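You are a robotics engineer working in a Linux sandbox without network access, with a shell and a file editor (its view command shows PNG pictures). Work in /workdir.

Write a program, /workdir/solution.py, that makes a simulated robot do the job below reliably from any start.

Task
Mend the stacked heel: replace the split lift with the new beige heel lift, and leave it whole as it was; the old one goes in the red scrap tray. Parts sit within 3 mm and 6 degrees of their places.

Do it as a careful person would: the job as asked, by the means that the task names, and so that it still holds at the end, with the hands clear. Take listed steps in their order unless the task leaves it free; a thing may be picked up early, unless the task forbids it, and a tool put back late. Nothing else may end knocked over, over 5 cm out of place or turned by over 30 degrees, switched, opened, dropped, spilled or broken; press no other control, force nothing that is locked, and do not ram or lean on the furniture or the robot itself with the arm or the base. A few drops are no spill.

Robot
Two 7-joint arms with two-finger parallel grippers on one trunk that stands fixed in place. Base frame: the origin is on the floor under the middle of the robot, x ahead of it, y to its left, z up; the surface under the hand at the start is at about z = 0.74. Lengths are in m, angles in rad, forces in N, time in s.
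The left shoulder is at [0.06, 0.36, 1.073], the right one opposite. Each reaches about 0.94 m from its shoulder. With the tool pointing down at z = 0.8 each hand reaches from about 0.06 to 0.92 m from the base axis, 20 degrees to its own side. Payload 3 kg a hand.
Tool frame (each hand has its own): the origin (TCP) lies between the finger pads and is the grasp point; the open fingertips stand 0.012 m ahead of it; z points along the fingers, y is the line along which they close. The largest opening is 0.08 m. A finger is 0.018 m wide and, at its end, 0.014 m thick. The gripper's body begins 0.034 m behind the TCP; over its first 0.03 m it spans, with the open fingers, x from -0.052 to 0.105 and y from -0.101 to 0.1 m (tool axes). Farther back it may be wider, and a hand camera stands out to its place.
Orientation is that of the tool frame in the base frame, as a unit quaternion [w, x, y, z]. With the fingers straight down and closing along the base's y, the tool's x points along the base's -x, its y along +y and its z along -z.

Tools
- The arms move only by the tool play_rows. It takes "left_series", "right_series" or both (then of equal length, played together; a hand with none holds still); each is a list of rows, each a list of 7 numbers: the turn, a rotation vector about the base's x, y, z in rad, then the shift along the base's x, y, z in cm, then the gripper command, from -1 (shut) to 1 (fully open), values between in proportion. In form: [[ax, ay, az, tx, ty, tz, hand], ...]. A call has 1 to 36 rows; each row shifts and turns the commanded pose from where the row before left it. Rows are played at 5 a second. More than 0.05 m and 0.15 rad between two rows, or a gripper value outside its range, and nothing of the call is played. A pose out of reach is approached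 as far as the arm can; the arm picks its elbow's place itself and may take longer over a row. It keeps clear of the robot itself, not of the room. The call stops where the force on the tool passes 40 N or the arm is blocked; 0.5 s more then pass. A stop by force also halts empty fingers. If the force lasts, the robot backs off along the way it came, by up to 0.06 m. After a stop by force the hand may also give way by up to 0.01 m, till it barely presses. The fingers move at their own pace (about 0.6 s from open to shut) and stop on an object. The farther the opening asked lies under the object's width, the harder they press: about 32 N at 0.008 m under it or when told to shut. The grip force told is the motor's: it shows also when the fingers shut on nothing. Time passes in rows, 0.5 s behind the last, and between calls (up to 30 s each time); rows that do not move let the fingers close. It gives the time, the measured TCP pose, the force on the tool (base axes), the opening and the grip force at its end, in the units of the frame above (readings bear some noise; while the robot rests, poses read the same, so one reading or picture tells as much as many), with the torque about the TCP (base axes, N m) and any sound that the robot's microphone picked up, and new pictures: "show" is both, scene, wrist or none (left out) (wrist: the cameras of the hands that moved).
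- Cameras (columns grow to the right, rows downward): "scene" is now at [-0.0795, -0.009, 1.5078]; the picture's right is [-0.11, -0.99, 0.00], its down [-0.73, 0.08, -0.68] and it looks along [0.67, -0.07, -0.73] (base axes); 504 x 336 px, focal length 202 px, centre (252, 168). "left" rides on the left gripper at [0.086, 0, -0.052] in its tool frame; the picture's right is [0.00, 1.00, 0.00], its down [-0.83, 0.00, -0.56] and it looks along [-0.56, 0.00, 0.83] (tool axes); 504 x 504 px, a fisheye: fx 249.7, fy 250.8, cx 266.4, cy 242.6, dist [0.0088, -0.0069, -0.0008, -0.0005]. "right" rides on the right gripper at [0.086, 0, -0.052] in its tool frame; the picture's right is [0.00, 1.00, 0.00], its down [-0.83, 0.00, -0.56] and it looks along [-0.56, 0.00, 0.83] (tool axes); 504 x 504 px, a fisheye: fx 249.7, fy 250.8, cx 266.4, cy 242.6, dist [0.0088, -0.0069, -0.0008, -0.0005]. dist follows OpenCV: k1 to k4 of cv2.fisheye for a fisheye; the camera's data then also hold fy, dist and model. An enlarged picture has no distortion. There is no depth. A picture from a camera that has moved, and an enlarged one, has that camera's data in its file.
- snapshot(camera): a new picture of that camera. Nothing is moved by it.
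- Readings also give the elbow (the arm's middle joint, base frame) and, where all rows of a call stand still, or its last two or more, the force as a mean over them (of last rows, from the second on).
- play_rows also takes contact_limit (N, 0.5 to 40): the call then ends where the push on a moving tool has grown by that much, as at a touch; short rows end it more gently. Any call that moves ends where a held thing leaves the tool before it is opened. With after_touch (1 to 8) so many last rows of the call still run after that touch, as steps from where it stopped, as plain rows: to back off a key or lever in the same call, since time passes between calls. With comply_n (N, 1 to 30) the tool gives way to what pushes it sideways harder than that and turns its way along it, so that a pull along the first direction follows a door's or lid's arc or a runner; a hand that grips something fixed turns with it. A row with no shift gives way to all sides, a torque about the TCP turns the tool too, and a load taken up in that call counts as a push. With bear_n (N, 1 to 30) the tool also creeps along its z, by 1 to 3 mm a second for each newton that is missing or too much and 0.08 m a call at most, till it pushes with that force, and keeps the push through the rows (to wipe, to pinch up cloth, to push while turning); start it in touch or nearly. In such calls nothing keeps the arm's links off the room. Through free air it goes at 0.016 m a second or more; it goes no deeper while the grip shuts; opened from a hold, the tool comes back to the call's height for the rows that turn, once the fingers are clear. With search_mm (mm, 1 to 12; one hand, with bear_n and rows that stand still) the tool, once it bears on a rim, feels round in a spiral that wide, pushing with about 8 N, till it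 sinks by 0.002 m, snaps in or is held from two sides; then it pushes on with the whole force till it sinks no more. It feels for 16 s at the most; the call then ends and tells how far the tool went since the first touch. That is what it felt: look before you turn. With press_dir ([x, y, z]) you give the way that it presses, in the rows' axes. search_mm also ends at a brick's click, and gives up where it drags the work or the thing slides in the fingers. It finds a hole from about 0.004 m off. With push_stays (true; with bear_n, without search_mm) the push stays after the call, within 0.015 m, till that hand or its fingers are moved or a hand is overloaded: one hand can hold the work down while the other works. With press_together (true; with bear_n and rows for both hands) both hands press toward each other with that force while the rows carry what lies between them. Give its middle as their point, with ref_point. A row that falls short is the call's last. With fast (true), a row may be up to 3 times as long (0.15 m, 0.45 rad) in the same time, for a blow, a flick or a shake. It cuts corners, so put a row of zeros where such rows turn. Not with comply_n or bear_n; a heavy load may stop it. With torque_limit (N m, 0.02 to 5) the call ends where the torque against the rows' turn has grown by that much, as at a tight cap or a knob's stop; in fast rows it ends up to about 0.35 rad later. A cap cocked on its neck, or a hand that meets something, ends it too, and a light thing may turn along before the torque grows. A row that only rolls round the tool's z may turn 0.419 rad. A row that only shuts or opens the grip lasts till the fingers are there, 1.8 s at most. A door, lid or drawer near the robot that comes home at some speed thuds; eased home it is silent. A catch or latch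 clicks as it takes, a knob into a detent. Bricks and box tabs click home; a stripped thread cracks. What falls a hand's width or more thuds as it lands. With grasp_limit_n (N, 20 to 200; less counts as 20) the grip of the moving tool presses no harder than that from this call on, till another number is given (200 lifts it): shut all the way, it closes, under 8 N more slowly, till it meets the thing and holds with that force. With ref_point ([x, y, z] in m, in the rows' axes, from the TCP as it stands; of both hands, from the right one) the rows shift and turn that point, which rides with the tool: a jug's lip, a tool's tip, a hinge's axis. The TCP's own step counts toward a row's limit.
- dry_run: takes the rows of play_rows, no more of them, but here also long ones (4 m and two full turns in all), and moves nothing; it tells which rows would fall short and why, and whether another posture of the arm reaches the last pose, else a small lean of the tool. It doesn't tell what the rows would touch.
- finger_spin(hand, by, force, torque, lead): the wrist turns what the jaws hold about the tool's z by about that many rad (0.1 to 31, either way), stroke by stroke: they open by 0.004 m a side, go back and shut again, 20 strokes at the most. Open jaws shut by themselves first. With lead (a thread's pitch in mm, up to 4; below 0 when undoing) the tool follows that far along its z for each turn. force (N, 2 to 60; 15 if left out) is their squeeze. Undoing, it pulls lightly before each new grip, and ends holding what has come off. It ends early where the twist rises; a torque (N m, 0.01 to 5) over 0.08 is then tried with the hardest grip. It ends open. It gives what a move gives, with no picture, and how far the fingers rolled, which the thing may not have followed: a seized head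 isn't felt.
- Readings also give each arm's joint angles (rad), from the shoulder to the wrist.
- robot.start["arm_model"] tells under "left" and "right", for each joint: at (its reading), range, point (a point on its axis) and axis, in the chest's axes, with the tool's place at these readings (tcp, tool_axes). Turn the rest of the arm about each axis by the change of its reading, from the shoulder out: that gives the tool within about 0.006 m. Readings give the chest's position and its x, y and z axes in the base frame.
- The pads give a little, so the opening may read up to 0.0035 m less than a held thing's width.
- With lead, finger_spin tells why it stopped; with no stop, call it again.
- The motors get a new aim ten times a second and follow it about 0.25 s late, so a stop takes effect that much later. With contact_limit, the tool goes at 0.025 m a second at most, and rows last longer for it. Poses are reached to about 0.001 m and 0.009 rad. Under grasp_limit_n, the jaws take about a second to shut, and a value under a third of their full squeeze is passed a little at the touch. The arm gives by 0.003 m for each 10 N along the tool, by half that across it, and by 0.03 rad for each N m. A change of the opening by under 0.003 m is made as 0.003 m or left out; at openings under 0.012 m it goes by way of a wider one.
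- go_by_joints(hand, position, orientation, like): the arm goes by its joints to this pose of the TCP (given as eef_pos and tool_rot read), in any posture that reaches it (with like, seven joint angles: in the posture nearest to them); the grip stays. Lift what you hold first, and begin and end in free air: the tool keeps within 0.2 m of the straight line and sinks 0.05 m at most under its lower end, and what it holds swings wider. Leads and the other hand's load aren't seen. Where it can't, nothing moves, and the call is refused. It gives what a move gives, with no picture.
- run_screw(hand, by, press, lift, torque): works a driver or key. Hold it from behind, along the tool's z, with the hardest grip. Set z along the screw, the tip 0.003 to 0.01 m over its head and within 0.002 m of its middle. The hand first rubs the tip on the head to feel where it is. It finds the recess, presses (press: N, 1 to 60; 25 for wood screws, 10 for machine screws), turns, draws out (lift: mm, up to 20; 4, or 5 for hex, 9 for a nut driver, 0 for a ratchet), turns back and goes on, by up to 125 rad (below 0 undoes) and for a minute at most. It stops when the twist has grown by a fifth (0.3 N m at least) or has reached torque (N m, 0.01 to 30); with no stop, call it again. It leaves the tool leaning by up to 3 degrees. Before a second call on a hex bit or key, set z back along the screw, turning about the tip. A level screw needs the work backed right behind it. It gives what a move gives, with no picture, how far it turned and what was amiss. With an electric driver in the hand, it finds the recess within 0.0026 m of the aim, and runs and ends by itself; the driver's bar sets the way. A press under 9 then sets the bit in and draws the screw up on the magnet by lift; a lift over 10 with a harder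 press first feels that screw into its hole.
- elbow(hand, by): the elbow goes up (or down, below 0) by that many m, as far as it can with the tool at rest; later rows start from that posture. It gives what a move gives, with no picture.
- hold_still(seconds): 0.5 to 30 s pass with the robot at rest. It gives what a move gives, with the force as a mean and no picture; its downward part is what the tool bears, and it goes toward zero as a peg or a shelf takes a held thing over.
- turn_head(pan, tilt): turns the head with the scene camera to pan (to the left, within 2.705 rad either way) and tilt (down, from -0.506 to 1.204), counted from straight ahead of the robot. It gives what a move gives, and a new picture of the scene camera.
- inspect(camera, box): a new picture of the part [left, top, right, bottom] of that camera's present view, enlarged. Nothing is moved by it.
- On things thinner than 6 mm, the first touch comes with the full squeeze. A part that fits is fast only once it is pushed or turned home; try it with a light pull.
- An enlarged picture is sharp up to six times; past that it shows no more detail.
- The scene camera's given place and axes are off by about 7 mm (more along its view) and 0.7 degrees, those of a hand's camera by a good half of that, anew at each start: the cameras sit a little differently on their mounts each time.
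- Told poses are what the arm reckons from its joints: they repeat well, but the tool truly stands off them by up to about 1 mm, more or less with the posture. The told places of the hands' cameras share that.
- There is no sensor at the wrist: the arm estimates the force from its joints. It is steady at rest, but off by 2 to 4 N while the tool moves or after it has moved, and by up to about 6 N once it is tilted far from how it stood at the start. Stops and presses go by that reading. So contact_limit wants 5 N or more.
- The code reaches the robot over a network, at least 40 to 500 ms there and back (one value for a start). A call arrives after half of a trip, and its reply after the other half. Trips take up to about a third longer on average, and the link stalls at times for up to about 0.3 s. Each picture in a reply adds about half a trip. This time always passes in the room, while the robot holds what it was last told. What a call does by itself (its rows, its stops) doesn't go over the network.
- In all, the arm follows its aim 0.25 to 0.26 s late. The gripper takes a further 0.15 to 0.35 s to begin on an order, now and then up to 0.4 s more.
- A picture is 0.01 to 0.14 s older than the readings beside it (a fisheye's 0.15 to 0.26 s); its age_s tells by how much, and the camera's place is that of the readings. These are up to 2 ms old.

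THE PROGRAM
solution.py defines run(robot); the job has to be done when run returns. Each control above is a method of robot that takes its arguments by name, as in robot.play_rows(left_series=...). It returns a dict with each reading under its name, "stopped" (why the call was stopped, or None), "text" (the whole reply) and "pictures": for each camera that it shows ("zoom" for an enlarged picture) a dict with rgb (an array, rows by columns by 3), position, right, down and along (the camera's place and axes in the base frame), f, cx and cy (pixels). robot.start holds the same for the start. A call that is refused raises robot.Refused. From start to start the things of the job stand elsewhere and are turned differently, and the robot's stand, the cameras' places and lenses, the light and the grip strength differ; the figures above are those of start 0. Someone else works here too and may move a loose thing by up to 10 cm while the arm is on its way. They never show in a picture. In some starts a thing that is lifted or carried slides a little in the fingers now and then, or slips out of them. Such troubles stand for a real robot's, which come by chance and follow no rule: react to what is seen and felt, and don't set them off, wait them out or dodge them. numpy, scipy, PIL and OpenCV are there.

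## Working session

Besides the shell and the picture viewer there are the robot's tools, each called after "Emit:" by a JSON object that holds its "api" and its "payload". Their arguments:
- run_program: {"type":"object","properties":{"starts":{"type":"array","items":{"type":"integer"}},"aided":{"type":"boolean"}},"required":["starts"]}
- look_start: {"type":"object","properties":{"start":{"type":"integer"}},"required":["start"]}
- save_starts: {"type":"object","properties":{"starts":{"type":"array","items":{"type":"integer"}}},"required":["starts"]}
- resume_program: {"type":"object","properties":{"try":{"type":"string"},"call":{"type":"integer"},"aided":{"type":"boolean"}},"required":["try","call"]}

Start 0 reads:
t: 0.0
left_eef_pos: [0.5633, 0.2115, 1.1275]
left_tool_rot: [0.001, 0.0, 1.0, 0.0]
left_force: [0.0, 0.0, 0.0]
left_wrist_torque: [0.0, 0.0, 0.0]
left_width: 0.08
left_grip_force: 0.1
left_joint angles: [0.176, -0.106, 0.106, 2.046, 0.01, 1.201, 0.279]
left_elbow: [0.106, 0.3429, 1.3959]
right_eef_pos: [0.5206, -0.1841, 1.0563]
right_tool_rot: [0.001, 0.0, 1.0, 0.0]
right_force: [0.0, 0.0, 0.0]
right_wrist_torque: [0.0, 0.0, 0.0]
right_width: 0.08
right_grip_force: 0.1
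right_joint angles: [0.258, -0.147, 0.103, 2.278, 0.017, 1.007, 0.351]
right_elbow: [0.0918, -0.3429, 1.3981]
chest position: [0.0, 0.0001, 1.0733]
chest axes: [[1.0, 0.0, 0.0], [0.0, 1.0, 0.0], [0.0, 0.0, 1.0]]
head pan, tilt: [-0.106, 0.826]
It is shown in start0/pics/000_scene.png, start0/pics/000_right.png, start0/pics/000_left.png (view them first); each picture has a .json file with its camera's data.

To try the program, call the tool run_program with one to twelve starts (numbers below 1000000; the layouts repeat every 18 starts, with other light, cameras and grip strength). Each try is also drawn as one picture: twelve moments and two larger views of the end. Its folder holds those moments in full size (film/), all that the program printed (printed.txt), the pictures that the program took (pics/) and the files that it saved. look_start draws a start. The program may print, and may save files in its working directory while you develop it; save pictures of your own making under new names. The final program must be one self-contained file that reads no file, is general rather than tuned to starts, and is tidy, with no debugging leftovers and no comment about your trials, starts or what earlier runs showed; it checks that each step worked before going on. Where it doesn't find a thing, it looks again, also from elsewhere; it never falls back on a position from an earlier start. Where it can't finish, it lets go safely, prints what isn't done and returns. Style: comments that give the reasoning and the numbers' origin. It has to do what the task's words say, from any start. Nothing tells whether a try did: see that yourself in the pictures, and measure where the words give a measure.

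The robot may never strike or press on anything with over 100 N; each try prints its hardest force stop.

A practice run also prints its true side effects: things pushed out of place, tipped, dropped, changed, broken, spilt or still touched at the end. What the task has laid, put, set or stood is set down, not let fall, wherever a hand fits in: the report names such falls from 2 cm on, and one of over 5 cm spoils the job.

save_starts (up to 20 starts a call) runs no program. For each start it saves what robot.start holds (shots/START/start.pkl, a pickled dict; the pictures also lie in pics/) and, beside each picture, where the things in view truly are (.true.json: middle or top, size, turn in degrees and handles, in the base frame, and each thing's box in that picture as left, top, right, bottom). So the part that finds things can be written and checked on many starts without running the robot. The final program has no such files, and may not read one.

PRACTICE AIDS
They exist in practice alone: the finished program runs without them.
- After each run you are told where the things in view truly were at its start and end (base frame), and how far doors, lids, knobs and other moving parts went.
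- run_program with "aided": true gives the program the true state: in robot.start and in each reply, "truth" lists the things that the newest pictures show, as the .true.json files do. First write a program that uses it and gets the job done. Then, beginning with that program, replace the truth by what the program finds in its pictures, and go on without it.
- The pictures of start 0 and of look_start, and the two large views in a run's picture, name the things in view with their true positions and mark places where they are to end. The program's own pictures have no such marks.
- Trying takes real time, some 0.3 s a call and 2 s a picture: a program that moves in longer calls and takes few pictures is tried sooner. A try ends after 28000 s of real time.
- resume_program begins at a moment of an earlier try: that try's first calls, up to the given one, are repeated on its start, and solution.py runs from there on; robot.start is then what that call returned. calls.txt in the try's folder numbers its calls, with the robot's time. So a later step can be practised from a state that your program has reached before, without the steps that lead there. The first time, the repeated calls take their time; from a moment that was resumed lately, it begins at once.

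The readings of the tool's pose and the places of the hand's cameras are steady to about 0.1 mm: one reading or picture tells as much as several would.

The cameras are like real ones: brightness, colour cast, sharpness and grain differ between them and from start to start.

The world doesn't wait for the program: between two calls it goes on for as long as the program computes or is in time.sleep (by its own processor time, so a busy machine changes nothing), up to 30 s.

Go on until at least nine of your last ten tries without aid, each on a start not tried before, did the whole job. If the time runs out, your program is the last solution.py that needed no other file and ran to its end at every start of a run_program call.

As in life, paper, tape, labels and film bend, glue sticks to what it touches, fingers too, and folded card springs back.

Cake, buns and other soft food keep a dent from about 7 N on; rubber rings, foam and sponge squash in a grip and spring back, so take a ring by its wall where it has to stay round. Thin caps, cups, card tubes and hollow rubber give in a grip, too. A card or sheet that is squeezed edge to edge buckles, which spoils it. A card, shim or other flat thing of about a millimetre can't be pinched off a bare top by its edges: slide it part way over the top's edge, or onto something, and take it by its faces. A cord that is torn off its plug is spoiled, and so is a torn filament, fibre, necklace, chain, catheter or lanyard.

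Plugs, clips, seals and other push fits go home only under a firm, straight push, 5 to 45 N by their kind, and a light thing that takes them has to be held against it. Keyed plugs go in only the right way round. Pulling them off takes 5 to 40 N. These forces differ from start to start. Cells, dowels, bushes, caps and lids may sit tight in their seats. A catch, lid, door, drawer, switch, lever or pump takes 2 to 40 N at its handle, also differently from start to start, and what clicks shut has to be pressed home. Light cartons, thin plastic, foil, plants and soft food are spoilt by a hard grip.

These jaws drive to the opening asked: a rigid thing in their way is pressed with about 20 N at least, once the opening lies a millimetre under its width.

```bash
cd /workdir; ls -laR . | head -50; cat start0/pics/*.json; nproc; python3 -V
```

```text
.:
total 16
drwxr-xr-x  4 agent agent 4096 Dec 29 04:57 .
drwxr-xr-x 22 root  root  4096 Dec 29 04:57 ..
drwxr-xr-x  2 agent agent 4096 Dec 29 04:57 pics
drwxr-xr-x  3 agent agent 4096 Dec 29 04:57 start0

./pics:
total 8
drwxr-xr-x 2 agent agent 4096 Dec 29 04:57 .
drwxr-xr-x 4 agent agent 4096 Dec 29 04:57 ..

./start0:
total 12
drwxr-xr-x 3 agent agent 4096 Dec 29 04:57 .
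drwxr-xr-x 4 agent agent 4096 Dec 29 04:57 ..
drwxr-xr-x 2 agent agent 4096 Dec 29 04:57 pics

./start0/pics:
total 1020
drwxr-xr-x 2 agent agent   4096 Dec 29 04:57 .
drwxr-xr-x 3 agent agent   4096 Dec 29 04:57 ..
-rw-r--r-- 1 agent agent    273 Jan  1  1970 000_left.json
-rw-r--r-- 1 agent agent 380696 Jan  1  1970 000_left.png
-rw-r--r-- 1 agent agent    274 Jan  1  1970 000_right.json
-rw-r--r-- 1 agent agent 362011 Jan  1  1970 000_right.png
-rw-r--r-- 1 agent agent    199 Jan  1  1970 000_scene.json
-rw-r--r-- 1 agent agent 277025 Jan  1  1970 000_scene.png
{"position": [0.4763, 0.2117, 1.1801], "right": [-0.0022, 1.0, 0.0002], "down": [0.8261, 0.0017, 0.5636], "along": [0.5636, 0.0015, -0.8261], "f": 249.7, "cx": 266.4, "cy": 242.6, "fy": 250.8, "dist": [0.0088, -0.0069, -0.0008, -0.0005], "model": "fisheye", "age_s": 0.206}{"position": [0.4342, -0.1849, 1.1072], "right": [-0.0018, 1.0, 0.0003], "down": [0.8255, 0.0013, 0.5645], "along": [0.5645, 0.0012, -0.8255], "f": 249.7, "cx": 266.4, "cy": 242.6, "fy": 250.8, "dist": [0.0088, -0.0069, -0.0008, -0.0005], "model": "fisheye", "age_s": 0.226}{"position": [-0.0795, -0.009, 1.5078], "right": [-0.1064, -0.9943, 0.0], "down": [-0.7307, 0.0782, -0.6782], "along": [0.6743, -0.0721, -0.7349], "f": 202.1, "cx": 252.0, "cy": 168.0, "age_s": 0.04}2
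Python 3.13.15
```

View /workdir/start0/pics/000_scene.png

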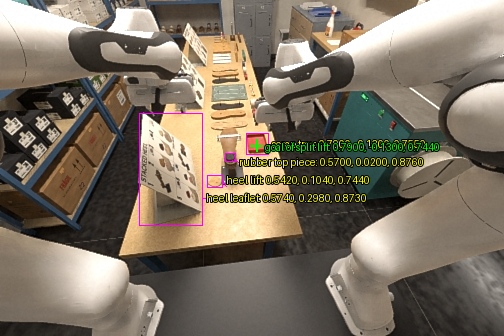

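View /workdir/start0/pics/000_right.png

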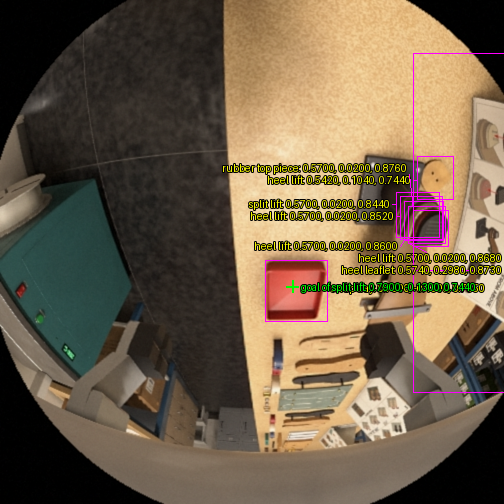

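View /workdir/start0/pics/000_left.png

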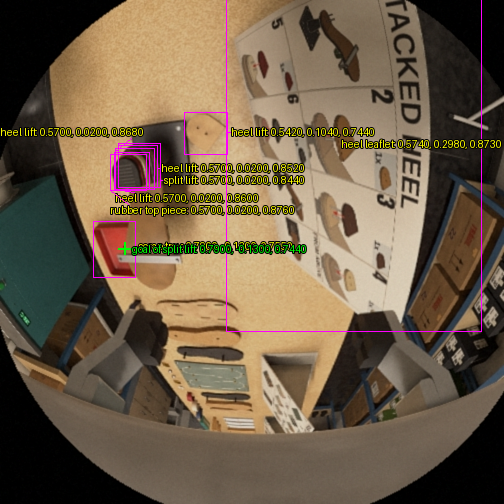

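Emit:
{"api": "save_starts", "payload": {"starts": [0,1,2,3,4,5,6,7,8,9,10,11,12,13,14,15,16,17]}}

```text
shots/0: start.pkl, pics/000_scene.true.json, pics/000_right.true.json, pics/000_left.true.json
shots/1: start.pkl, pics/000_scene.true.json, pics/000_right.true.json, pics/000_left.true.json
shots/2: start.pkl, pics/000_scene.true.json, pics/000_right.true.json, pics/000_left.true.json
shots/3: start.pkl, pics/000_scene.true.json, pics/000_right.true.json, pics/000_left.true.json
shots/4: start.pkl, pics/000_scene.true.json, pics/000_right.true.json, pics/000_left.true.json
shots/5: start.pkl, pics/000_scene.true.json, pics/000_right.true.json, pics/000_left.true.json
shots/6: start.pkl, pics/000_scene.true.json, pics/000_right.true.json, pics/000_left.true.json
shots/7: start.pkl, pics/000_scene.true.json, pics/000_right.true.json, pics/000_left.true.json
shots/8: start.pkl, pics/000_scene.true.json, pics/000_right.true.json, pics/000_left.true.json
shots/9: start.pkl, pics/000_scene.true.json, pics/000_right.true.json, pics/000_left.true.json
shots/10: start.pkl, pics/000_scene.true.json, pics/000_right.true.json, pics/000_left.true.json
shots/11: start.pkl, pics/000_scene.true.json, pics/000_right.true.json, pics/000_left.true.json
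shots/12: start.pkl, pics/000_scene.true.json, pics/000_right.true.json, pics/000_left.true.json
shots/13: start.pkl, pics/000_scene.true.json, pics/000_right.true.json, pics/000_left.true.json
shots/14: start.pkl, pics/000_scene.true.json, pics/000_right.true.json, pics/000_left.true.json
shots/15: start.pkl, pics/000_scene.true.json, pics/000_right.true.json, pics/000_left.true.json
shots/16: start.pkl, pics/000_scene.true.json, pics/000_right.true.json, pics/000_left.true.json
shots/17: start.pkl, pics/000_scene.true.json, pics/000_right.true.json, pics/000_left.true.json
```

Emit:
{"api": "look_start", "payload": {"start": 1}}

```text
t: 0.0
left_eef_pos: [0.4065, 0.0568, 1.1067]
left_tool_rot: [0.0, -0.001, 1.0, 0.0]
left_force: [0.0, 0.0, 0.0]
left_wrist_torque: [0.0, 0.0, 0.0]
left_width: 0.0801
left_grip_force: 0.1
left_joint angles: [0.562, -0.291, 0.145, 2.29, 0.047, 1.141, 0.682]
left_elbow: [0.0429, 0.357, 1.3991]
right_eef_pos: [0.5756, -0.3528, 1.0617]
right_tool_rot: [0.0, 0.0, 1.0, 0.0]
right_force: [0.0, 0.0, 0.0]
right_wrist_torque: [0.0, 0.0, 0.0]
right_width: 0.0801
right_grip_force: 0.1
right_joint angles: [0.01, -0.084, 0.002, 2.194, 0.0, 1.033, 0.012]
right_elbow: [0.116, -0.3588, 1.395]
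chest position: [-0.0001, 0.0, 1.073]
chest axes: [[1.0, 0.0004, 0.0], [-0.0004, 1.0, 0.0], [0.0, 0.0, 1.0]]
head pan, tilt: [-0.155, 0.815]
pictures: runs/002_start1/pics/000_scene.png, runs/002_start1/pics/000_right.png, runs/002_start1/pics/000_left.png
```

```bash
cd /workdir; ls shots/0 shots/0/pics; cat shots/0/pics/*.true.json; python3 -c "
import pickle
d=pickle.load(open('shots/0/start.pkl','rb'))
for k,v in d.items():
    if k!='pictures': print(k, repr(v)[:3000])
for k,v in d['pictures'].items(): print(k,{a:(b if a!='rgb' else b.shape) for a,b in v.items()})
"
```

```text
shots/0:
pics
start.pkl

shots/0/pics:
000_left.json
000_left.png
000_left.true.json
000_right.json
000_right.png
000_right.true.json
000_scene.json
000_scene.png
000_scene.true.json
{"time_s": 0.0, "things": [{"name": "heel lift", "centre": [0.542, 0.104, 0.744], "size": [0.059, 0.057, 0.008], "yaw": 50.0, "tilt": 0, "foot_top_z": [0.74, 0.748], "box": [184, 112, 227, 154]}, {"name": "heel lift", "centre": [0.57, 0.02, 0.852], "size": [0.055, 0.054, 0.008], "yaw": 0.0, "tilt": 0, "foot_top_z": [0.848, 0.856], "box": [118, 145, 157, 187]}, {"name": "heel lift", "centre": [0.57, 0.02, 0.86], "size": [0.051, 0.05, 0.008], "yaw": 0.0, "tilt": 0, "foot_top_z": [0.856, 0.864], "box": [115, 148, 154, 189]}, {"name": "heel lift", "centre": [0.57, 0.02, 0.868], "size": [0.047, 0.046, 0.008], "yaw": 0.0, "tilt": 0, "foot_top_z": [0.864, 0.872], "box": [114, 152, 149, 189]}, {"name": "rubber top piece", "centre": [0.57, 0.02, 0.876], "size": [0.044, 0.044, 0.008], "yaw": 0.0, "tilt": 0, "foot_top_z": [0.872, 0.88], "box": [110, 154, 146, 190]}, {"name": "split lift", "centre": [0.57, 0.02, 0.844], "size": [0.059, 0.057, 0.008], "yaw": 0.0, "tilt": 0, "foot_top_z": [0.84, 0.848], "box": [118, 143, 160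, 187]}, {"name": "red scrap tray", "top": [0.79, -0.13, 0.744], "size": [0.128, 0.098], "yaw": 0.0}, {"name": "heel leaflet", "centre": [0.574, 0.298, 0.873], "size": [0.42, 0.193, 0.265], "yaw": 11.0, "tilt": 0, "foot_top_z": [0.74, 1.005], "box": [226, -40, 481, 331]}, {"name": "scrap tray", "centre": [0.79, -0.13, 0.755], "size": [0.14, 0.11, 0.03], "yaw": 0.0, "tilt": 0, "foot_top_z": [0.74, 0.77], "box": [93, 221, 135, 277]}]}{"time_s": 0.0, "things": [{"name": "heel lift", "centre": [0.542, 0.104, 0.744], "size": [0.059, 0.057, 0.008], "yaw": 50.0, "tilt": 0, "foot_top_z": [0.74, 0.748], "box": [417, 156, 453, 199]}, {"name": "heel lift", "centre": [0.57, 0.02, 0.852], "size": [0.055, 0.054, 0.008], "yaw": 0.0, "tilt": 0, "foot_top_z": [0.848, 0.856], "box": [400, 196, 442, 239]}, {"name": "heel lift", "centre": [0.57, 0.02, 0.86], "size": [0.051, 0.05, 0.008], "yaw": 0.0, "tilt": 0, "foot_top_z": [0.856, 0.864], "box": [404, 201, 443, 240]}, {"name": "heel lift", "centre": [0.57, 0.02, 0.868], "size": [0.047, 0.046, 0.008], "yaw": 0.0, "tilt": 0, "foot_top_z": [0.864, 0.872], "box": [408, 206, 445, 243]}, {"name": "rubber top piece", "centre": [0.57, 0.02, 0.876], "size": [0.044, 0.044, 0.008], "yaw": 0.0, "tilt": 0, "foot_top_z": [0.872, 0.88], "box": [413, 210, 448, 246]}, {"name": "split lift", "centre": [0.57, 0.02, 0.844], "size": [0.059, 0.057, 0.008], "yaw": 0.0, "tilt": 0, "foot_top_z": [0.84, 0.848], "box": [396, 192, 439, 237]}, {"name": "red scrap tray", "top": [0.79, -0.13, 0.744], "size": [0.128, 0.098], "yaw": 0.0}, {"name": "heel leaflet", "centre": [0.574, 0.298, 0.873], "size": [0.42, 0.193, 0.265], "yaw": 11.0, "tilt": 0, "foot_top_z": [0.74, 1.005], "box": [413, 53, 536, 392]}, {"name": "scrap tray", "centre": [0.79, -0.13, 0.755], "size": [0.14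, 0.11, 0.03], "yaw": 0.0, "tilt": 0, "foot_top_z": [0.74, 0.77], "box": [265, 260, 327, 321]}]}{"time_s": 0.0, "things": [{"name": "heel lift", "centre": [0.542, 0.104, 0.744], "size": [0.059, 0.057, 0.008], "yaw": 50.0, "tilt": 0, "foot_top_z": [0.74, 0.748], "box": [207, 175, 222, 187]}, {"name": "heel lift", "centre": [0.57, 0.02, 0.852], "size": [0.055, 0.054, 0.008], "yaw": 0.0, "tilt": 0, "foot_top_z": [0.848, 0.856]}, {"name": "heel lift", "centre": [0.57, 0.02, 0.86], "size": [0.051, 0.05, 0.008], "yaw": 0.0, "tilt": 0, "foot_top_z": [0.856, 0.864]}, {"name": "heel lift", "centre": [0.57, 0.02, 0.868], "size": [0.047, 0.046, 0.008], "yaw": 0.0, "tilt": 0, "foot_top_z": [0.864, 0.872]}, {"name": "rubber top piece", "centre": [0.57, 0.02, 0.876], "size": [0.044, 0.044, 0.008], "yaw": 0.0, "tilt": 0, "foot_top_z": [0.872, 0.88], "box": [225, 153, 235, 161]}, {"name": "split lift", "centre": [0.57, 0.02, 0.844], "size": [0.059, 0.057, 0.008], "yaw": 0.0, "tilt": 0, "foot_top_z": [0.84, 0.848]}, {"name": "red scrap tray", "top": [0.79, -0.13, 0.744], "size": [0.128, 0.098], "yaw": 0.0}, {"name": "heel leaflet", "centre": [0.574, 0.298, 0.873], "size": [0.42, 0.193, 0.265], "yaw": 11.0, "tilt": 0, "foot_top_z": [0.74, 1.005], "box": [139, 113, 202, 225]}, {"name": "scrap tray", "centre": [0.79, -0.13, 0.755], "size": [0.14, 0.11, 0.03], "yaw": 0.0, "tilt": 0, "foot_top_z": [0.74, 0.77], "box": [246, 133, 268, 154]}]}stopped None
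text 't: 0.0\nleft_eef_pos: [0.5633, 0.2115, 1.1275]\nleft_tool_rot: [0.001, 0.0, 1.0, 0.0]\nleft_force: [0.0, 0.0, 0.0]\nleft_wrist_torque: [0.0, 0.0, 0.0]\nleft_width: 0.08\nleft_grip_force: 0.1\nleft_joint angles: [0.176, -0.106, 0.106, 2.046, 0.01, 1.201, 0.279]\nleft_elbow: [0.106, 0.3429, 1.3959]\nright_eef_pos: [0.5206, -0.1841, 1.0563]\nright_tool_rot: [0.001, 0.0, 1.0, 0.0]\nright_force: [0.0, 0.0, 0.0]\nright_wrist_torque: [0.0, 0.0, 0.0]\nright_width: 0.08\nright_grip_force: 0.1\nright_joint angles: [0.258, -0.147, 0.103, 2.278, 0.017, 1.007, 0.351]\nright_elbow: [0.0918, -0.3429, 1.3981]\nchest position: [0.0, 0.0001, 1.0733]\nchest axes: [[1.0, 0.0, 0.0], [0.0, 1.0, 0.0], [0.0, 0.0, 1.0]]\nhead pan, tilt: [-0.106, 0.826]'
t 0.0
left_eef_pos [0.5633, 0.2115, 1.1275]
left_tool_rot [0.001, 0.0, 1.0, 0.0]
left_force [0.0, 0.0, 0.0]
left_wrist_torque [0.0, 0.0, 0.0]
left_width 0.08
left_grip_force 0.1
left_joint angles [0.176, -0.106, 0.106, 2.046, 0.01, 1.201, 0.279]
left_elbow [0.106, 0.3429, 1.3959]
right_eef_pos [0.5206, -0.1841, 1.0563]
right_tool_rot [0.001, 0.0, 1.0, 0.0]
right_force [0.0, 0.0, 0.0]
right_wrist_torque [0.0, 0.0, 0.0]
right_width 0.08
right_grip_force 0.1
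right_joint angles [0.258, -0.147, 0.103, 2.278, 0.017, 1.007, 0.351]
right_elbow [0.0918, -0.3429, 1.3981]
chest position [0.0, 0.0001, 1.0733]
chest axes [[1.0, 0.0, 0.0], [0.0, 1.0, 0.0], [0.0, 0.0, 1.0]]
head pan, tilt [-0.106, 0.826]
arm_model {'left': {'at': [0.17715, -0.10647, 0.10612, 2.04518, 0.011, 1.20148, 0.27873], 'range': [[-2.86234, 2.86234], [-1.72788, 1.72788], [-2.86234, 2.86234], [0.10472, 3.03687], [-2.86234, 2.86234], [-0.57596, 3.12414], [-3.64774, 2.07694]], 'point': [[0.06, 0.36, 0.0], [0.06, 0.36, 0.0], [0.0269, 0.3659, 0.3142], [0.1057, 0.3429, 0.3229], [0.4784, 0.2354, 0.2616], [0.4784, 0.2354, 0.2616], [0.5632, 0.2113, 0.1547]], 'axis': [[0.0, 0.0, -1.0], [0.1762, 0.9844, 0.0], [0.1047, -0.0187, -0.9943], [0.2789, 0.9603, 0.0113], [-0.897, 0.2563, 0.3601], [0.2751, 0.9614, 0.001], [-0.0012, -0.0007, 1.0]], 'slides': [False, False, False, False, False, False, False], 'tcp': [0.5633, 0.2114, 0.0547], 'tool_axes': [[-1.0, -0.0001, -0.0012], [-0.0001, 1.0, 0.0007], [0.0012, 0.0007, -1.0]]}, 'right': {'at': [0.25831, -0.14696, 0.1035, 2.27835, 0.0178, 1.00705, 0.35099], 'range': [[-2.86234, 2.86234], [-1.72788, 1.72788], [-2.86234, 2.86234], [0.10472, 3.03687], [-2.86234, 2.86234], [-0.57596, 3.12414], [-3.64774, 2.07694]], 'point': [[0.06, -0.36, 0.0], [0.06, -0.36, 0.0], [0.0153, -0.3718, 0.3126], [0.0916, -0.3428, 0.3246], [0.4375, -0.2146, 0.19], [0.4375, -0.2146, 0.19], [0.5204, -0.1842, 0.0832]], 'axis': [[0.0, 0.0, 1.0], [-0.2554, 0.9668, 0.0], [-0.1415, -0.0374, 0.9892], [-0.3528, 0.9356, -0.0151], [0.7948, 0.2911, -0.5324], [-0.3439, 0.939, 0.0], [0.0021, 0.0008, -1.0]], 'slides': [False, False, False, False, False, False, False], 'tcp': [0.5206, -0.1841, -0.0168], 'tool_axes': [[-1.0, -0.0001, -0.0021], [-0.0001, 1.0, 0.0008], [0.0021, 0.0008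, -1.0]]}}
scene {'position': array([-0.0795, -0.009 ,  1.5078]), 'right': array([-0.1064, -0.9943,  0.    ]), 'down': array([-0.7307,  0.0782, -0.6782]), 'along': array([ 0.6743, -0.0721, -0.7349]), 'f': 202.1, 'cx': 252.0, 'cy': 168.0, 'age_s': 0.04, 'rgb': (336, 504, 3)}
right {'position': array([ 0.4342, -0.1849,  1.1072]), 'right': array([-1.8e-03,  1.0e+00,  3.0e-04]), 'down': array([0.8255, 0.0013, 0.5645]), 'along': array([ 0.5645,  0.0012, -0.8255]), 'f': 249.7, 'cx': 266.4, 'cy': 242.6, 'fy': 250.8, 'dist': array([ 0.0088, -0.0069, -0.0008, -0.0005]), 'model': 'fisheye', 'age_s': 0.226, 'rgb': (504, 504, 3)}
left {'position': array([0.4763, 0.2117, 1.1801]), 'right': array([-2.2e-03,  1.0e+00,  2.0e-04]), 'down': array([0.8261, 0.0017, 0.5636]), 'along': array([ 0.5636,  0.0015, -0.8261]), 'f': 249.7, 'cx': 266.4, 'cy': 242.6, 'fy': 250.8, 'dist': array([ 0.0088, -0.0069, -0.0008, -0.0005]), 'model': 'fisheye', 'age_s': 0.206, 'rgb': (504, 504, 3)}
```

```bash
cd /workdir; python3 -c "
import json,glob
for s in range(18):
    seen={}
    for c in ['scene','left','right']:
        t=json.load(open(f'shots/{s}/pics/000_{c}.true.json'))
        if s==0 and c=='scene': print(type(t))
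        tt=t if isinstance(t,list) else t.get('things',t)
        for o in tt:
            o=dict(o); o.pop('box',None)
            seen[json.dumps(o)]=1
    print('start',s)
    for k in seen: print('  ',k)
" | head -60
```

```text
<class 'dict'>
start 0
   {"name": "heel lift", "centre": [0.542, 0.104, 0.744], "size": [0.059, 0.057, 0.008], "yaw": 50.0, "tilt": 0, "foot_top_z": [0.74, 0.748]}
   {"name": "heel lift", "centre": [0.57, 0.02, 0.852], "size": [0.055, 0.054, 0.008], "yaw": 0.0, "tilt": 0, "foot_top_z": [0.848, 0.856]}
   {"name": "heel lift", "centre": [0.57, 0.02, 0.86], "size": [0.051, 0.05, 0.008], "yaw": 0.0, "tilt": 0, "foot_top_z": [0.856, 0.864]}
   {"name": "heel lift", "centre": [0.57, 0.02, 0.868], "size": [0.047, 0.046, 0.008], "yaw": 0.0, "tilt": 0, "foot_top_z": [0.864, 0.872]}
   {"name": "rubber top piece", "centre": [0.57, 0.02, 0.876], "size": [0.044, 0.044, 0.008], "yaw": 0.0, "tilt": 0, "foot_top_z": [0.872, 0.88]}
   {"name": "split lift", "centre": [0.57, 0.02, 0.844], "size": [0.059, 0.057, 0.008], "yaw": 0.0, "tilt": 0, "foot_top_z": [0.84, 0.848]}
   {"name": "red scrap tray", "top": [0.79, -0.13, 0.744], "size": [0.128, 0.098], "yaw": 0.0}
   {"name": "heel leaflet", "centre": [0.574, 0.298, 0.873], "size": [0.42, 0.193, 0.265], "yaw": 11.0, "tilt": 0, "foot_top_z": [0.74, 1.005]}
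   {"name": "scrap tray", "centre": [0.79, -0.13, 0.755], "size": [0.14, 0.11, 0.03], "yaw": 0.0, "tilt": 0, "foot_top_z": [0.74, 0.77]}
start 1
   {"name": "heel lift", "centre": [0.474, -0.152, 0.744], "size": [0.059, 0.057, 0.008], "yaw": 30.0, "tilt": 0, "foot_top_z": [0.74, 0.748]}
   {"name": "heel lift", "centre": [0.57, -0.08, 0.852], "size": [0.055, 0.054, 0.008], "yaw": 0.0, "tilt": 0, "foot_top_z": [0.848, 0.856]}
   {"name": "heel lift", "centre": [0.57, -0.08, 0.86], "size": [0.051, 0.05, 0.008], "yaw": 0.0, "tilt": 0, "foot_top_z": [0.856, 0.864]}
   {"name": "heel lift", "centre": [0.57, -0.08, 0.868], "size": [0.047, 0.046, 0.008], "yaw": 0.0, "tilt": 0, "foot_top_z": [0.864, 0.872]}
   {"name": "rubber top piece", "centre": [0.57, -0.08, 0.876], "size": [0.044, 0.044, 0.008], "yaw": 0.0, "tilt": 0, "foot_top_z": [0.872, 0.88]}
   {"name": "split lift", "centre": [0.57, -0.08, 0.844], "size": [0.059, 0.057, 0.008], "yaw": 0.0, "tilt": 0, "foot_top_z": [0.84, 0.848]}
   {"name": "red scrap tray", "top": [0.79, -0.23, 0.744], "size": [0.128, 0.098], "yaw": 0.0}
   {"name": "heel leaflet", "centre": [0.586, 0.127, 0.873], "size": [0.42, 0.193, 0.265], "yaw": -10.0, "tilt": 0, "foot_top_z": [0.74, 1.005]}
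   {"name": "scrap tray", "centre": [0.79, -0.23, 0.755], "size": [0.14, 0.11, 0.03], "yaw": 0.0, "tilt": 0, "foot_top_z": [0.74, 0.77]}
start 2
   {"name": "heel lift", "centre": [0.643, -0.066, 0.744], "size": [0.059, 0.057, 0.008], "yaw": -154.0, "tilt": 0, "foot_top_z": [0.74, 0.748]}
   {"name": "heel lift", "centre": [0.62, 0.02, 0.852], "size": [0.055, 0.054, 0.008], "yaw": 0.0, "tilt": 0, "foot_top_z": [0.848, 0.856]}
   {"name": "heel lift", "centre": [0.62, 0.02, 0.86], "size": [0.051, 0.05, 0.008], "yaw": 0.0, "tilt": 0, "foot_top_z": [0.856, 0.864]}
   {"name": "heel lift", "centre": [0.62, 0.02, 0.868], "size": [0.047, 0.046, 0.008], "yaw": 0.0, "tilt": 0, "foot_top_z": [0.864, 0.872]}
   {"name": "rubber top piece", "centre": [0.62, 0.02, 0.876], "size": [0.044, 0.044, 0.008], "yaw": 0.0, "tilt": 0, "foot_top_z": [0.872, 0.88]}
   {"name": "split lift", "centre": [0.62, 0.02, 0.844], "size": [0.059, 0.057, 0.008], "yaw": 0.0, "tilt": 0, "foot_top_z": [0.84, 0.848]}
   {"name": "red scrap tray", "top": [0.84, -0.13, 0.744], "size": [0.128, 0.098], "yaw": 0.0}
   {"name": "heel leaflet", "centre": [0.595, 0.251, 0.873], "size": [0.42, 0.193, 0.265], "yaw": -16.0, "tilt": 0, "foot_top_z": [0.74, 1.005]}
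start 3
   {"name": "heel lift", "centre": [0.478, -0.02, 0.744], "size": [0.059, 0.057, 0.008], "yaw": -114.0, "tilt": 0, "foot_top_z": [0.74, 0.748]}
   {"name": "heel lift", "centre": [0.57, 0.02, 0.852], "size": [0.055, 0.054, 0.008], "yaw": 0.0, "tilt": 0, "foot_top_z": [0.848, 0.856]}
   {"name": "heel lift", "centre": [0.57, 0.02, 0.86], "size": [0.051, 0.05, 0.008], "yaw": 0.0, "tilt": 0, "foot_top_z": [0.856, 0.864]}
   {"name": "heel lift", "centre": [0.57, 0.02, 0.868], "size": [0.047, 0.046, 0.008], "yaw": 0.0, "tilt": 0, "foot_top_z": [0.864, 0.872]}
   {"name": "rubber top piece", "centre": [0.57, 0.02, 0.876], "size": [0.044, 0.044, 0.008], "yaw": 0.0, "tilt": 0, "foot_top_z": [0.872, 0.88]}
   {"name": "split lift", "centre": [0.57, 0.02, 0.844], "size": [0.059, 0.057, 0.008], "yaw": 0.0, "tilt": 0, "foot_top_z": [0.84, 0.848]}
   {"name": "red scrap tray", "top": [0.79, -0.13, 0.744], "size": [0.128, 0.098], "yaw": 0.0}
   {"name": "heel leaflet", "centre": [0.595, 0.212, 0.873], "size": [0.42, 0.193, 0.265], "yaw": 3.0, "tilt": 0, "foot_top_z": [0.74, 1.005]}
start 4
   {"name": "heel lift", "centre": [0.505, 0.011, 0.744], "size": [0.059, 0.057, 0.008], "yaw": -20.0, "tilt": 0, "foot_top_z": [0.74, 0.748]}
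   {"name": "heel lift", "centre": [0.62, 0.07, 0.852], "size": [0.055, 0.054, 0.008], "yaw": 0.0, "tilt": 0, "foot_top_z": [0.848, 0.856]}
   {"name": "heel lift", "centre": [0.62, 0.07, 0.86], "size": [0.051, 0.05, 0.008], "yaw": 0.0, "tilt": 0, "foot_top_z": [0.856, 0.864]}
   {"name": "heel lift", "centre": [0.62, 0.07, 0.868], "size": [0.047, 0.046, 0.008], "yaw": 0.0, "tilt": 0, "foot_top_z": [0.864, 0.872]}
   {"name": "rubber top piece", "centre": [0.62, 0.07, 0.876], "size": [0.044, 0.044, 0.008], "yaw": 0.0, "tilt": 0, "foot_top_z": [0.872, 0.88]}
   {"name": "split lift", "centre": [0.62, 0.07, 0.844], "size": [0.059, 0.057, 0.008], "yaw": 0.0, "tilt": 0, "foot_top_z": [0.84, 0.848]}
   {"name": "red scrap tray", "top": [0.84, -0.08, 0.744], "size": [0.128, 0.098], "yaw": 0.0}
   {"name": "heel leaflet", "centre": [0.706, 0.334, 0.873], "size": [0.42, 0.193, 0.265], "yaw": -12.0, "tilt": 0, "foot_top_z": [0.74, 1.005]}
start 5
   {"name": "heel lift", "centre": [0.467, -0.049, 0.744], "size": [0.059, 0.057, 0.008], "yaw": 123.0, "tilt": 0, "foot_top_z": [0.74, 0.748]}
   {"name": "heel lift", "centre": [0.57, 0.02, 0.852], "size": [0.055, 0.054, 0.008], "yaw": 0.0, "tilt": 0, "foot_top_z": [0.848, 0.856]}
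   {"name": "heel lift", "centre": [0.57, 0.02, 0.86], "size": [0.051, 0.05, 0.008], "yaw": 0.0, "tilt": 0, "foot_top_z": [0.856, 0.864]}
   {"name": "heel lift", "centre": [0.57, 0.02, 0.868], "size": [0.047, 0.046, 0.008], "yaw": 0.0, "tilt": 0, "foot_top_z": [0.864, 0.872]}
   {"name": "rubber top piece", "centre": [0.57, 0.02, 0.876], "size": [0.044, 0.044, 0.008], "yaw": 0.0, "tilt": 0, "foot_top_z": [0.872, 0.88]}
   {"name": "split lift", "centre": [0.57, 0.02, 0.844], "size": [0.059, 0.057, 0.008], "yaw": 0.0, "tilt": 0, "foot_top_z": [0.84, 0.848]}
   {"name": "red scrap tray", "top": [0.79, -0.13, 0.744], "size": [0.128, 0.098], "yaw": 0.0}
   {"name": "heel leaflet", "centre": [0.515, 0.233, 0.873], "size": [0.42, 0.193, 0.265], "yaw": 10.0, "tilt": 0, "foot_top_z": [0.74, 1.005]}
start 6
   {"name": "heel lift", "centre": [0.379, 0.026, 0.744], "size": [0.059, 0.057, 0.008], "yaw": -40.0, "tilt": 0, "foot_top_z": [0.74, 0.748]}
   {"name": "heel lift", "centre": [0.62, 0.07, 0.852], "size": [0.055, 0.054, 0.008], "yaw": 0.0, "tilt": 0, "foot_top_z": [0.848, 0.856]}Traceback (most recent call last):
  File "<string>", line 13, in <module>
    for k in seen: print('  ',k)
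                   ~~~~~^^^^^^^^
BrokenPipeError: [Errno 32] Broken pipe
```

```bash
cd /workdir; python3 -c "
import json,glob,pickle
for s in range(18):
    seen={}
    for c in ['scene','left','right']:
        t=json.load(open(f'shots/{s}/pics/000_{c}.true.json'))
        for o in t['things']:
            o=dict(o); o.pop('box',None)
            seen[json.dumps(o)]=o
    d=pickle.load(open(f'shots/{s}/start.pkl','rb'))
    print('start',s,d['left_eef_pos'],d['right_eef_pos'],d['head pan, tilt'], [round(d['pictures'][c]['f']) for c in d['pictures']])
    print('   ',' | '.join(f\"{o['name'][:9]} {o.get('centre',o.get('top'))} {o['size'][0]} {o['yaw']}\" for o in seen.values() if not(o['name']=='heel lift' and o['centre'][2]>0.8) and o['name']!='scrap tray'))
    print('   ',[ (o['centre'][2],o['size'][0]) for o in seen.values() if (o['name']=='heel lift' and o['centre'][2]>0.8)])
"
python3 -c "
from PIL import Image
for c in ['scene','left','right']:
    ims=[Image.open(f'/workdir/shots/{s}/pics/000_{c}.png') for s in range(18)]
    w,h=ims[0].size
    for k in range(2):
        M=Image.new('RGB',(w*3,h*3))
        for i in range(9): M.paste(ims[k*9+i],((i%3)*w,(i//3)*h))
        M.save(f'/tmp/m_{c}_{k}.png')
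"
```

```text
start 0 [0.5633, 0.2115, 1.1275] [0.5206, -0.1841, 1.0563] [-0.106, 0.826] [202, 250, 250]
    heel lift [0.542, 0.104, 0.744] 0.059 50.0 | rubber to [0.57, 0.02, 0.876] 0.044 0.0 | split lif [0.57, 0.02, 0.844] 0.059 0.0 | red scrap [0.79, -0.13, 0.744] 0.128 0.0 | heel leaf [0.574, 0.298, 0.873] 0.42 11.0
    [(0.852, 0.055), (0.86, 0.051), (0.868, 0.047)]
start 1 [0.4065, 0.0568, 1.1067] [0.5756, -0.3528, 1.0617] [-0.155, 0.815] [224, 250, 250]
    heel lift [0.474, -0.152, 0.744] 0.059 30.0 | rubber to [0.57, -0.08, 0.876] 0.044 0.0 | split lif [0.57, -0.08, 0.844] 0.059 0.0 | red scrap [0.79, -0.23, 0.744] 0.128 0.0 | heel leaf [0.586, 0.127, 0.873] 0.42 -10.0
    [(0.852, 0.055), (0.86, 0.051), (0.868, 0.047)]
start 2 [0.5073, 0.2382, 1.0604] [0.5433, -0.1965, 1.1523] [0.005, 0.764] [205, 250, 250]
    heel lift [0.643, -0.066, 0.744] 0.059 -154.0 | rubber to [0.62, 0.02, 0.876] 0.044 0.0 | split lif [0.62, 0.02, 0.844] 0.059 0.0 | red scrap [0.84, -0.13, 0.744] 0.128 0.0 | heel leaf [0.595, 0.251, 0.873] 0.42 -16.0
    [(0.852, 0.055), (0.86, 0.051), (0.868, 0.047)]
start 3 [0.5654, 0.2662, 1.0527] [0.4818, -0.2511, 1.1521] [-0.082, 0.822] [212, 250, 250]
    heel lift [0.478, -0.02, 0.744] 0.059 -114.0 | rubber to [0.57, 0.02, 0.876] 0.044 0.0 | split lif [0.57, 0.02, 0.844] 0.059 0.0 | red scrap [0.79, -0.13, 0.744] 0.128 0.0 | heel leaf [0.595, 0.212, 0.873] 0.42 3.0
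    [(0.852, 0.055), (0.86, 0.051), (0.868, 0.047)]
start 4 [0.5412, 0.2794, 1.1227] [0.518, -0.1532, 1.1515] [0.007, 0.801] [218, 250, 250]
    heel lift [0.505, 0.011, 0.744] 0.059 -20.0 | rubber to [0.62, 0.07, 0.876] 0.044 0.0 | split lif [0.62, 0.07, 0.844] 0.059 0.0 | red scrap [0.84, -0.08, 0.744] 0.128 0.0 | heel leaf [0.706, 0.334, 0.873] 0.42 -12.0
    [(0.852, 0.055), (0.86, 0.051), (0.868, 0.047)]
start 5 [0.518, 0.1654, 1.089] [0.4822, -0.1909, 1.0958] [-0.183, 0.867] [222, 250, 250]
    heel lift [0.467, -0.049, 0.744] 0.059 123.0 | rubber to [0.57, 0.02, 0.876] 0.044 0.0 | split lif [0.57, 0.02, 0.844] 0.059 0.0 | red scrap [0.79, -0.13, 0.744] 0.128 0.0 | heel leaf [0.515, 0.233, 0.873] 0.42 10.0
    [(0.852, 0.055), (0.86, 0.051), (0.868, 0.047)]
start 6 [0.5708, 0.3234, 1.0654] [0.5465, -0.2481, 1.0487] [0.007, 0.853] [220, 250, 250]
    heel lift [0.379, 0.026, 0.744] 0.059 -40.0 | rubber to [0.62, 0.07, 0.876] 0.044 0.0 | split lif [0.62, 0.07, 0.844] 0.059 0.0 | red scrap [0.84, -0.08, 0.744] 0.128 0.0 | heel leaf [0.577, 0.229, 0.873] 0.42 0.0
    [(0.852, 0.055), (0.86, 0.051), (0.868, 0.047)]
start 7 [0.6026, 0.2289, 1.0593] [0.6606, -0.2149, 1.0498] [0.005, 0.836] [259, 250, 250]
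    heel lift [0.456, 0.087, 0.744] 0.059 131.0 | rubber to [0.57, 0.02, 0.876] 0.044 0.0 | split lif [0.57, 0.02, 0.844] 0.059 0.0 | red scrap [0.79, -0.13, 0.744] 0.128 0.0 | heel leaf [0.635, 0.31, 0.873] 0.42 -4.0 | ankle str [0.995, -0.155, 0.778] 0.062 0.0
    [(0.852, 0.055), (0.86, 0.051), (0.868, 0.047)]
start 8 [0.5955, 0.2556, 1.0713] [0.6113, -0.1981, 1.0745] [0.061, 0.853] [200, 250, 250]
    heel lift [0.457, 0.044, 0.744] 0.059 -139.0 | rubber to [0.57, 0.02, 0.876] 0.044 0.0 | split lif [0.57, 0.02, 0.844] 0.059 0.0 | red scrap [0.79, -0.13, 0.744] 0.128 0.0 | heel leaf [0.665, 0.231, 0.873] 0.42 -7.0
    [(0.852, 0.055), (0.86, 0.051), (0.868, 0.047)]
start 9 [0.6157, 0.2981, 1.1558] [0.5662, -0.2803, 1.0876] [-0.159, 0.894] [201, 250, 250]
    heel lift [0.345, -0.019, 0.744] 0.059 -116.0 | rubber to [0.57, 0.02, 0.876] 0.044 0.0 | split lif [0.57, 0.02, 0.844] 0.059 0.0 | red scrap [0.79, -0.13, 0.744] 0.128 0.0 | heel leaf [0.578, 0.175, 0.873] 0.42 0.0
    [(0.852, 0.055), (0.86, 0.051), (0.868, 0.047)]
start 10 [0.4699, 0.3098, 1.0777] [0.6298, -0.1409, 1.1361] [-0.003, 0.881] [236, 250, 250]
    heel lift [0.336, 0.109, 0.744] 0.059 173.0 | rubber to [0.57, 0.07, 0.876] 0.044 0.0 | split lif [0.57, 0.07, 0.844] 0.059 0.0 | red scrap [0.79, -0.08, 0.744] 0.128 0.0 | heel leaf [0.678, 0.33, 0.873] 0.42 -14.0
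    [(0.852, 0.055), (0.86, 0.051), (0.868, 0.047)]
start 11 [0.5941, 0.3056, 1.0751] [0.6407, -0.2128, 1.0503] [0.096, 0.798] [219, 250, 250]
    heel lift [0.519, 0.158, 0.744] 0.059 -84.0 | rubber to [0.62, 0.07, 0.876] 0.044 0.0 | split lif [0.62, 0.07, 0.844] 0.059 0.0 | red scrap [0.84, -0.08, 0.744] 0.128 0.0 | heel leaf [0.686, 0.343, 0.873] 0.42 3.0
    [(0.852, 0.055), (0.86, 0.051), (0.868, 0.047)]
start 12 [0.4982, 0.222, 1.1094] [0.5687, -0.2452, 1.0746] [-0.075, 0.843] [235, 250, 250]
    heel lift [0.436, -0.006, 0.744] 0.059 41.0 | rubber to [0.57, 0.02, 0.876] 0.044 0.0 | split lif [0.57, 0.02, 0.844] 0.059 0.0 | red scrap [0.79, -0.13, 0.744] 0.128 0.0 | heel leaf [0.492, 0.279, 0.873] 0.42 8.0
    [(0.852, 0.055), (0.86, 0.051), (0.868, 0.047)]
start 13 [0.5391, 0.2526, 1.0881] [0.6352, -0.2289, 1.0975] [0.007, 0.843] [204, 250, 250]
    heel lift [0.469, -0.103, 0.744] 0.059 -24.0 | rubber to [0.62, 0.02, 0.876] 0.044 0.0 | split lif [0.62, 0.02, 0.844] 0.059 0.0 | red scrap [0.84, -0.13, 0.744] 0.128 0.0 | heel leaf [0.578, 0.265, 0.873] 0.42 -16.0
    [(0.852, 0.055), (0.86, 0.051), (0.868, 0.047)]
start 14 [0.5176, 0.2919, 1.1451] [0.6236, -0.2018, 1.1072] [-0.007, 0.885] [228, 250, 250]
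    heel lift [0.373, 0.123, 0.744] 0.059 61.0 | rubber to [0.57, 0.12, 0.876] 0.044 0.0 | split lif [0.57, 0.12, 0.844] 0.059 0.0 | red scrap [0.79, -0.03, 0.744] 0.128 0.0 | heel leaf [0.653, 0.372, 0.873] 0.42 -17.0
    [(0.852, 0.055), (0.86, 0.051), (0.868, 0.047)]
start 15 [0.5056, 0.2605, 1.1444] [0.5626, -0.1849, 1.0886] [0.07, 0.782] [222, 250, 250]
    heel lift [0.63, -0.032, 0.744] 0.059 -137.0 | rubber to [0.62, 0.07, 0.876] 0.044 0.0 | split lif [0.62, 0.07, 0.844] 0.059 0.0 | red scrap [0.84, -0.08, 0.744] 0.128 0.0 | heel leaf [0.685, 0.359, 0.873] 0.42 8.0
    [(0.852, 0.055), (0.86, 0.051), (0.868, 0.047)]
start 16 [0.5275, 0.1737, 1.1057] [0.4862, -0.1671, 1.1555] [0.038, 0.869] [193, 250, 250]
    heel lift [0.426, 0.004, 0.744] 0.059 -154.0 | rubber to [0.57, 0.02, 0.876] 0.044 0.0 | split lif [0.57, 0.02, 0.844] 0.059 0.0 | red scrap [0.79, -0.13, 0.744] 0.128 0.0 | heel leaf [0.694, 0.268, 0.873] 0.42 -11.0
    [(0.852, 0.055), (0.86, 0.051), (0.868, 0.047)]
start 17 [0.576, 0.2184, 1.1028] [0.5859, -0.1733, 1.1262] [0.117, 0.857] [197, 250, 250]
    heel lift [0.474, 0.087, 0.744] 0.059 168.0 | rubber to [0.57, 0.02, 0.876] 0.044 0.0 | split lif [0.57, 0.02, 0.844] 0.059 0.0 | red scrap [0.79, -0.13, 0.744] 0.128 0.0 | heel leaf [0.639, 0.298, 0.873] 0.42 4.0
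    [(0.852, 0.055), (0.86, 0.051), (0.868, 0.047)]
```

View /tmp/m_scene_0.png

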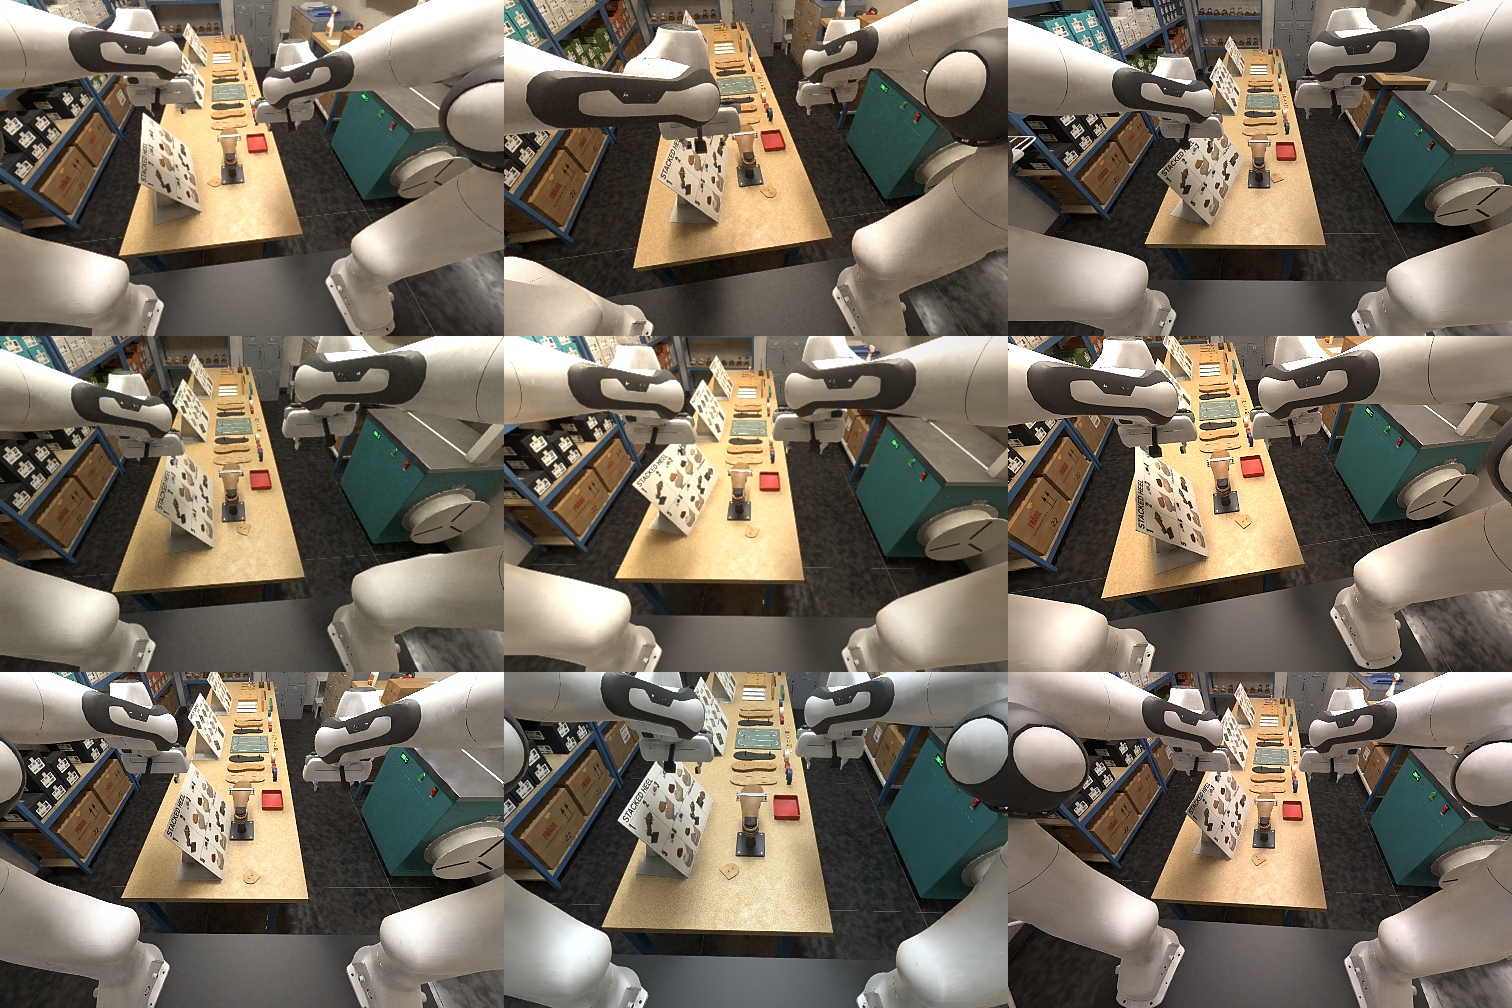

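```bash
cd /workdir; mkdir -p dev; cat > dev/common.py <<'EOF'
import numpy as np, cv2
from scipy.spatial.transform import Rotation as Rot
def quat2R(q): return Rot.from_quat([q[1],q[2],q[3],q[0]]).as_matrix()
DOWN=np.array([[-1.,0,0],[0,1,0],[0,0,-1]])
def Rz(a): return Rot.from_rotvec([0,0,a]).as_matrix()
def Ry(a): return Rot.from_rotvec([0,a,0]).as_matrix()
def Rx(a): return Rot.from_rotvec([a,0,0]).as_matrix()
class Arm:
    def __init__(s,robot,hand):
        s.r=robot; s.h=hand; s.last=robot.start; s.g=1.0
    @property
    def p(s): return np.array(s.last[s.h+'_eef_pos'])
    @property
    def R(s): return quat2R(s.last[s.h+'_tool_rot'])
    def go(s,p,R=None,step=0.04,**kw):
        p=np.array(p,float); R=s.R if R is None else R
        d=p-s.p; rv=Rot.from_matrix(R@s.R.T).as_rotvec()
        n=int(max(1,np.ceil(np.linalg.norm(d)/step),np.ceil(np.linalg.norm(rv)/0.13)))
        rows=[[*(rv/n),*(d/n*100),s.g]]*n
        rows=[[float(x) for x in r] for r in rows]
        while rows:
            s.last=s.r.play_rows(**{s.h+'_series':rows[:36]},**kw); rows=rows[36:]
            if s.last['stopped']: print('stopped',s.last['stopped']); break
        return s.last
    def grip(s,g,**kw):
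        s.g=g; s.last=s.r.play_rows(**{s.h+'_series':[[0,0,0,0,0,0,g]]},**kw); return s.last
def project(c,P):
    P=np.atleast_2d(P)-c['position']
    x,y,z=P@c['right'],P@c['down'],P@c['along']
    if c.get('model')=='fisheye':
        r=np.hypot(x,y); th=np.arctan2(r,z); k=c['dist']
        td=th*(1+k[0]*th**2+k[1]*th**4+k[2]*th**6+k[3]*th**8)
        s=td/np.maximum(r,1e-9)
        return np.stack([c['cx']+c['f']*x*s,c['cy']+c['fy']*y*s],-1)
    return np.stack([c['cx']+c['f']*x/z,c['cy']+c.get('fy',c['f'])*y/z],-1)
def zoom(robot,cam,pic,P,half):
    u,v=project(pic,P)[0]
    return robot.inspect(camera=cam,box=[int(u-half),int(v-half),int(u+half),int(v+half)])
EOF
cat dev/common.py > solution.py; cat >> solution.py <<'EOF'
def run(robot):
    st=robot.start
    r=zoom(robot,'scene',st['pictures']['scene'],[0.57,0.02,0.85],30)
    print(r['text']); print({k:v for k,v in r['pictures']['zoom'].items() if k!='rgb'}, r['pictures']['zoom']['rgb'].shape)
    a=Arm(robot,'right')
    # leaflet view
    a.go([0.55,-0.05,1.05],Rz(np.pi/2)@DOWN)
    r=robot.snapshot(camera='right'); pic=r['pictures']['right']
    zoom(robot,'right',pic,[0.574,0.28,0.873],150)
    zoom(robot,'right',pic,[0.48,0.26,0.873],80)
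    zoom(robot,'right',pic,[0.68,0.3,0.873],80)
    a.go([0.57,-0.03,0.93],Rz(np.pi/2)@DOWN)
    r=robot.snapshot(camera='right'); pic=r['pictures']['right']
    zoom(robot,'right',pic,[0.57,0.02,0.86],80)
    a.go([0.57,-0.03,0.97])
    a.go([0.55,0.02,0.93],DOWN)
    r=robot.snapshot(camera='right'); pic=r['pictures']['right']
    r=zoom(robot,'right',pic,[0.57,0.02,0.86],80)
    print(r['text']); print({k:v for k,v in r['pictures']['zoom'].items() if k!='rgb'}, r['pictures']['zoom']['rgb'].shape)
    r=zoom(robot,'right',pic,[0.542,0.104,0.748],50)
    a.go([0.65,0.02,0.95],DOWN)
    r=robot.snapshot(camera='right'); pic=r['pictures']['right']
    r=zoom(robot,'right',pic,[0.57,0.02,0.86],80)
EOF
```

```text
(no output)
```

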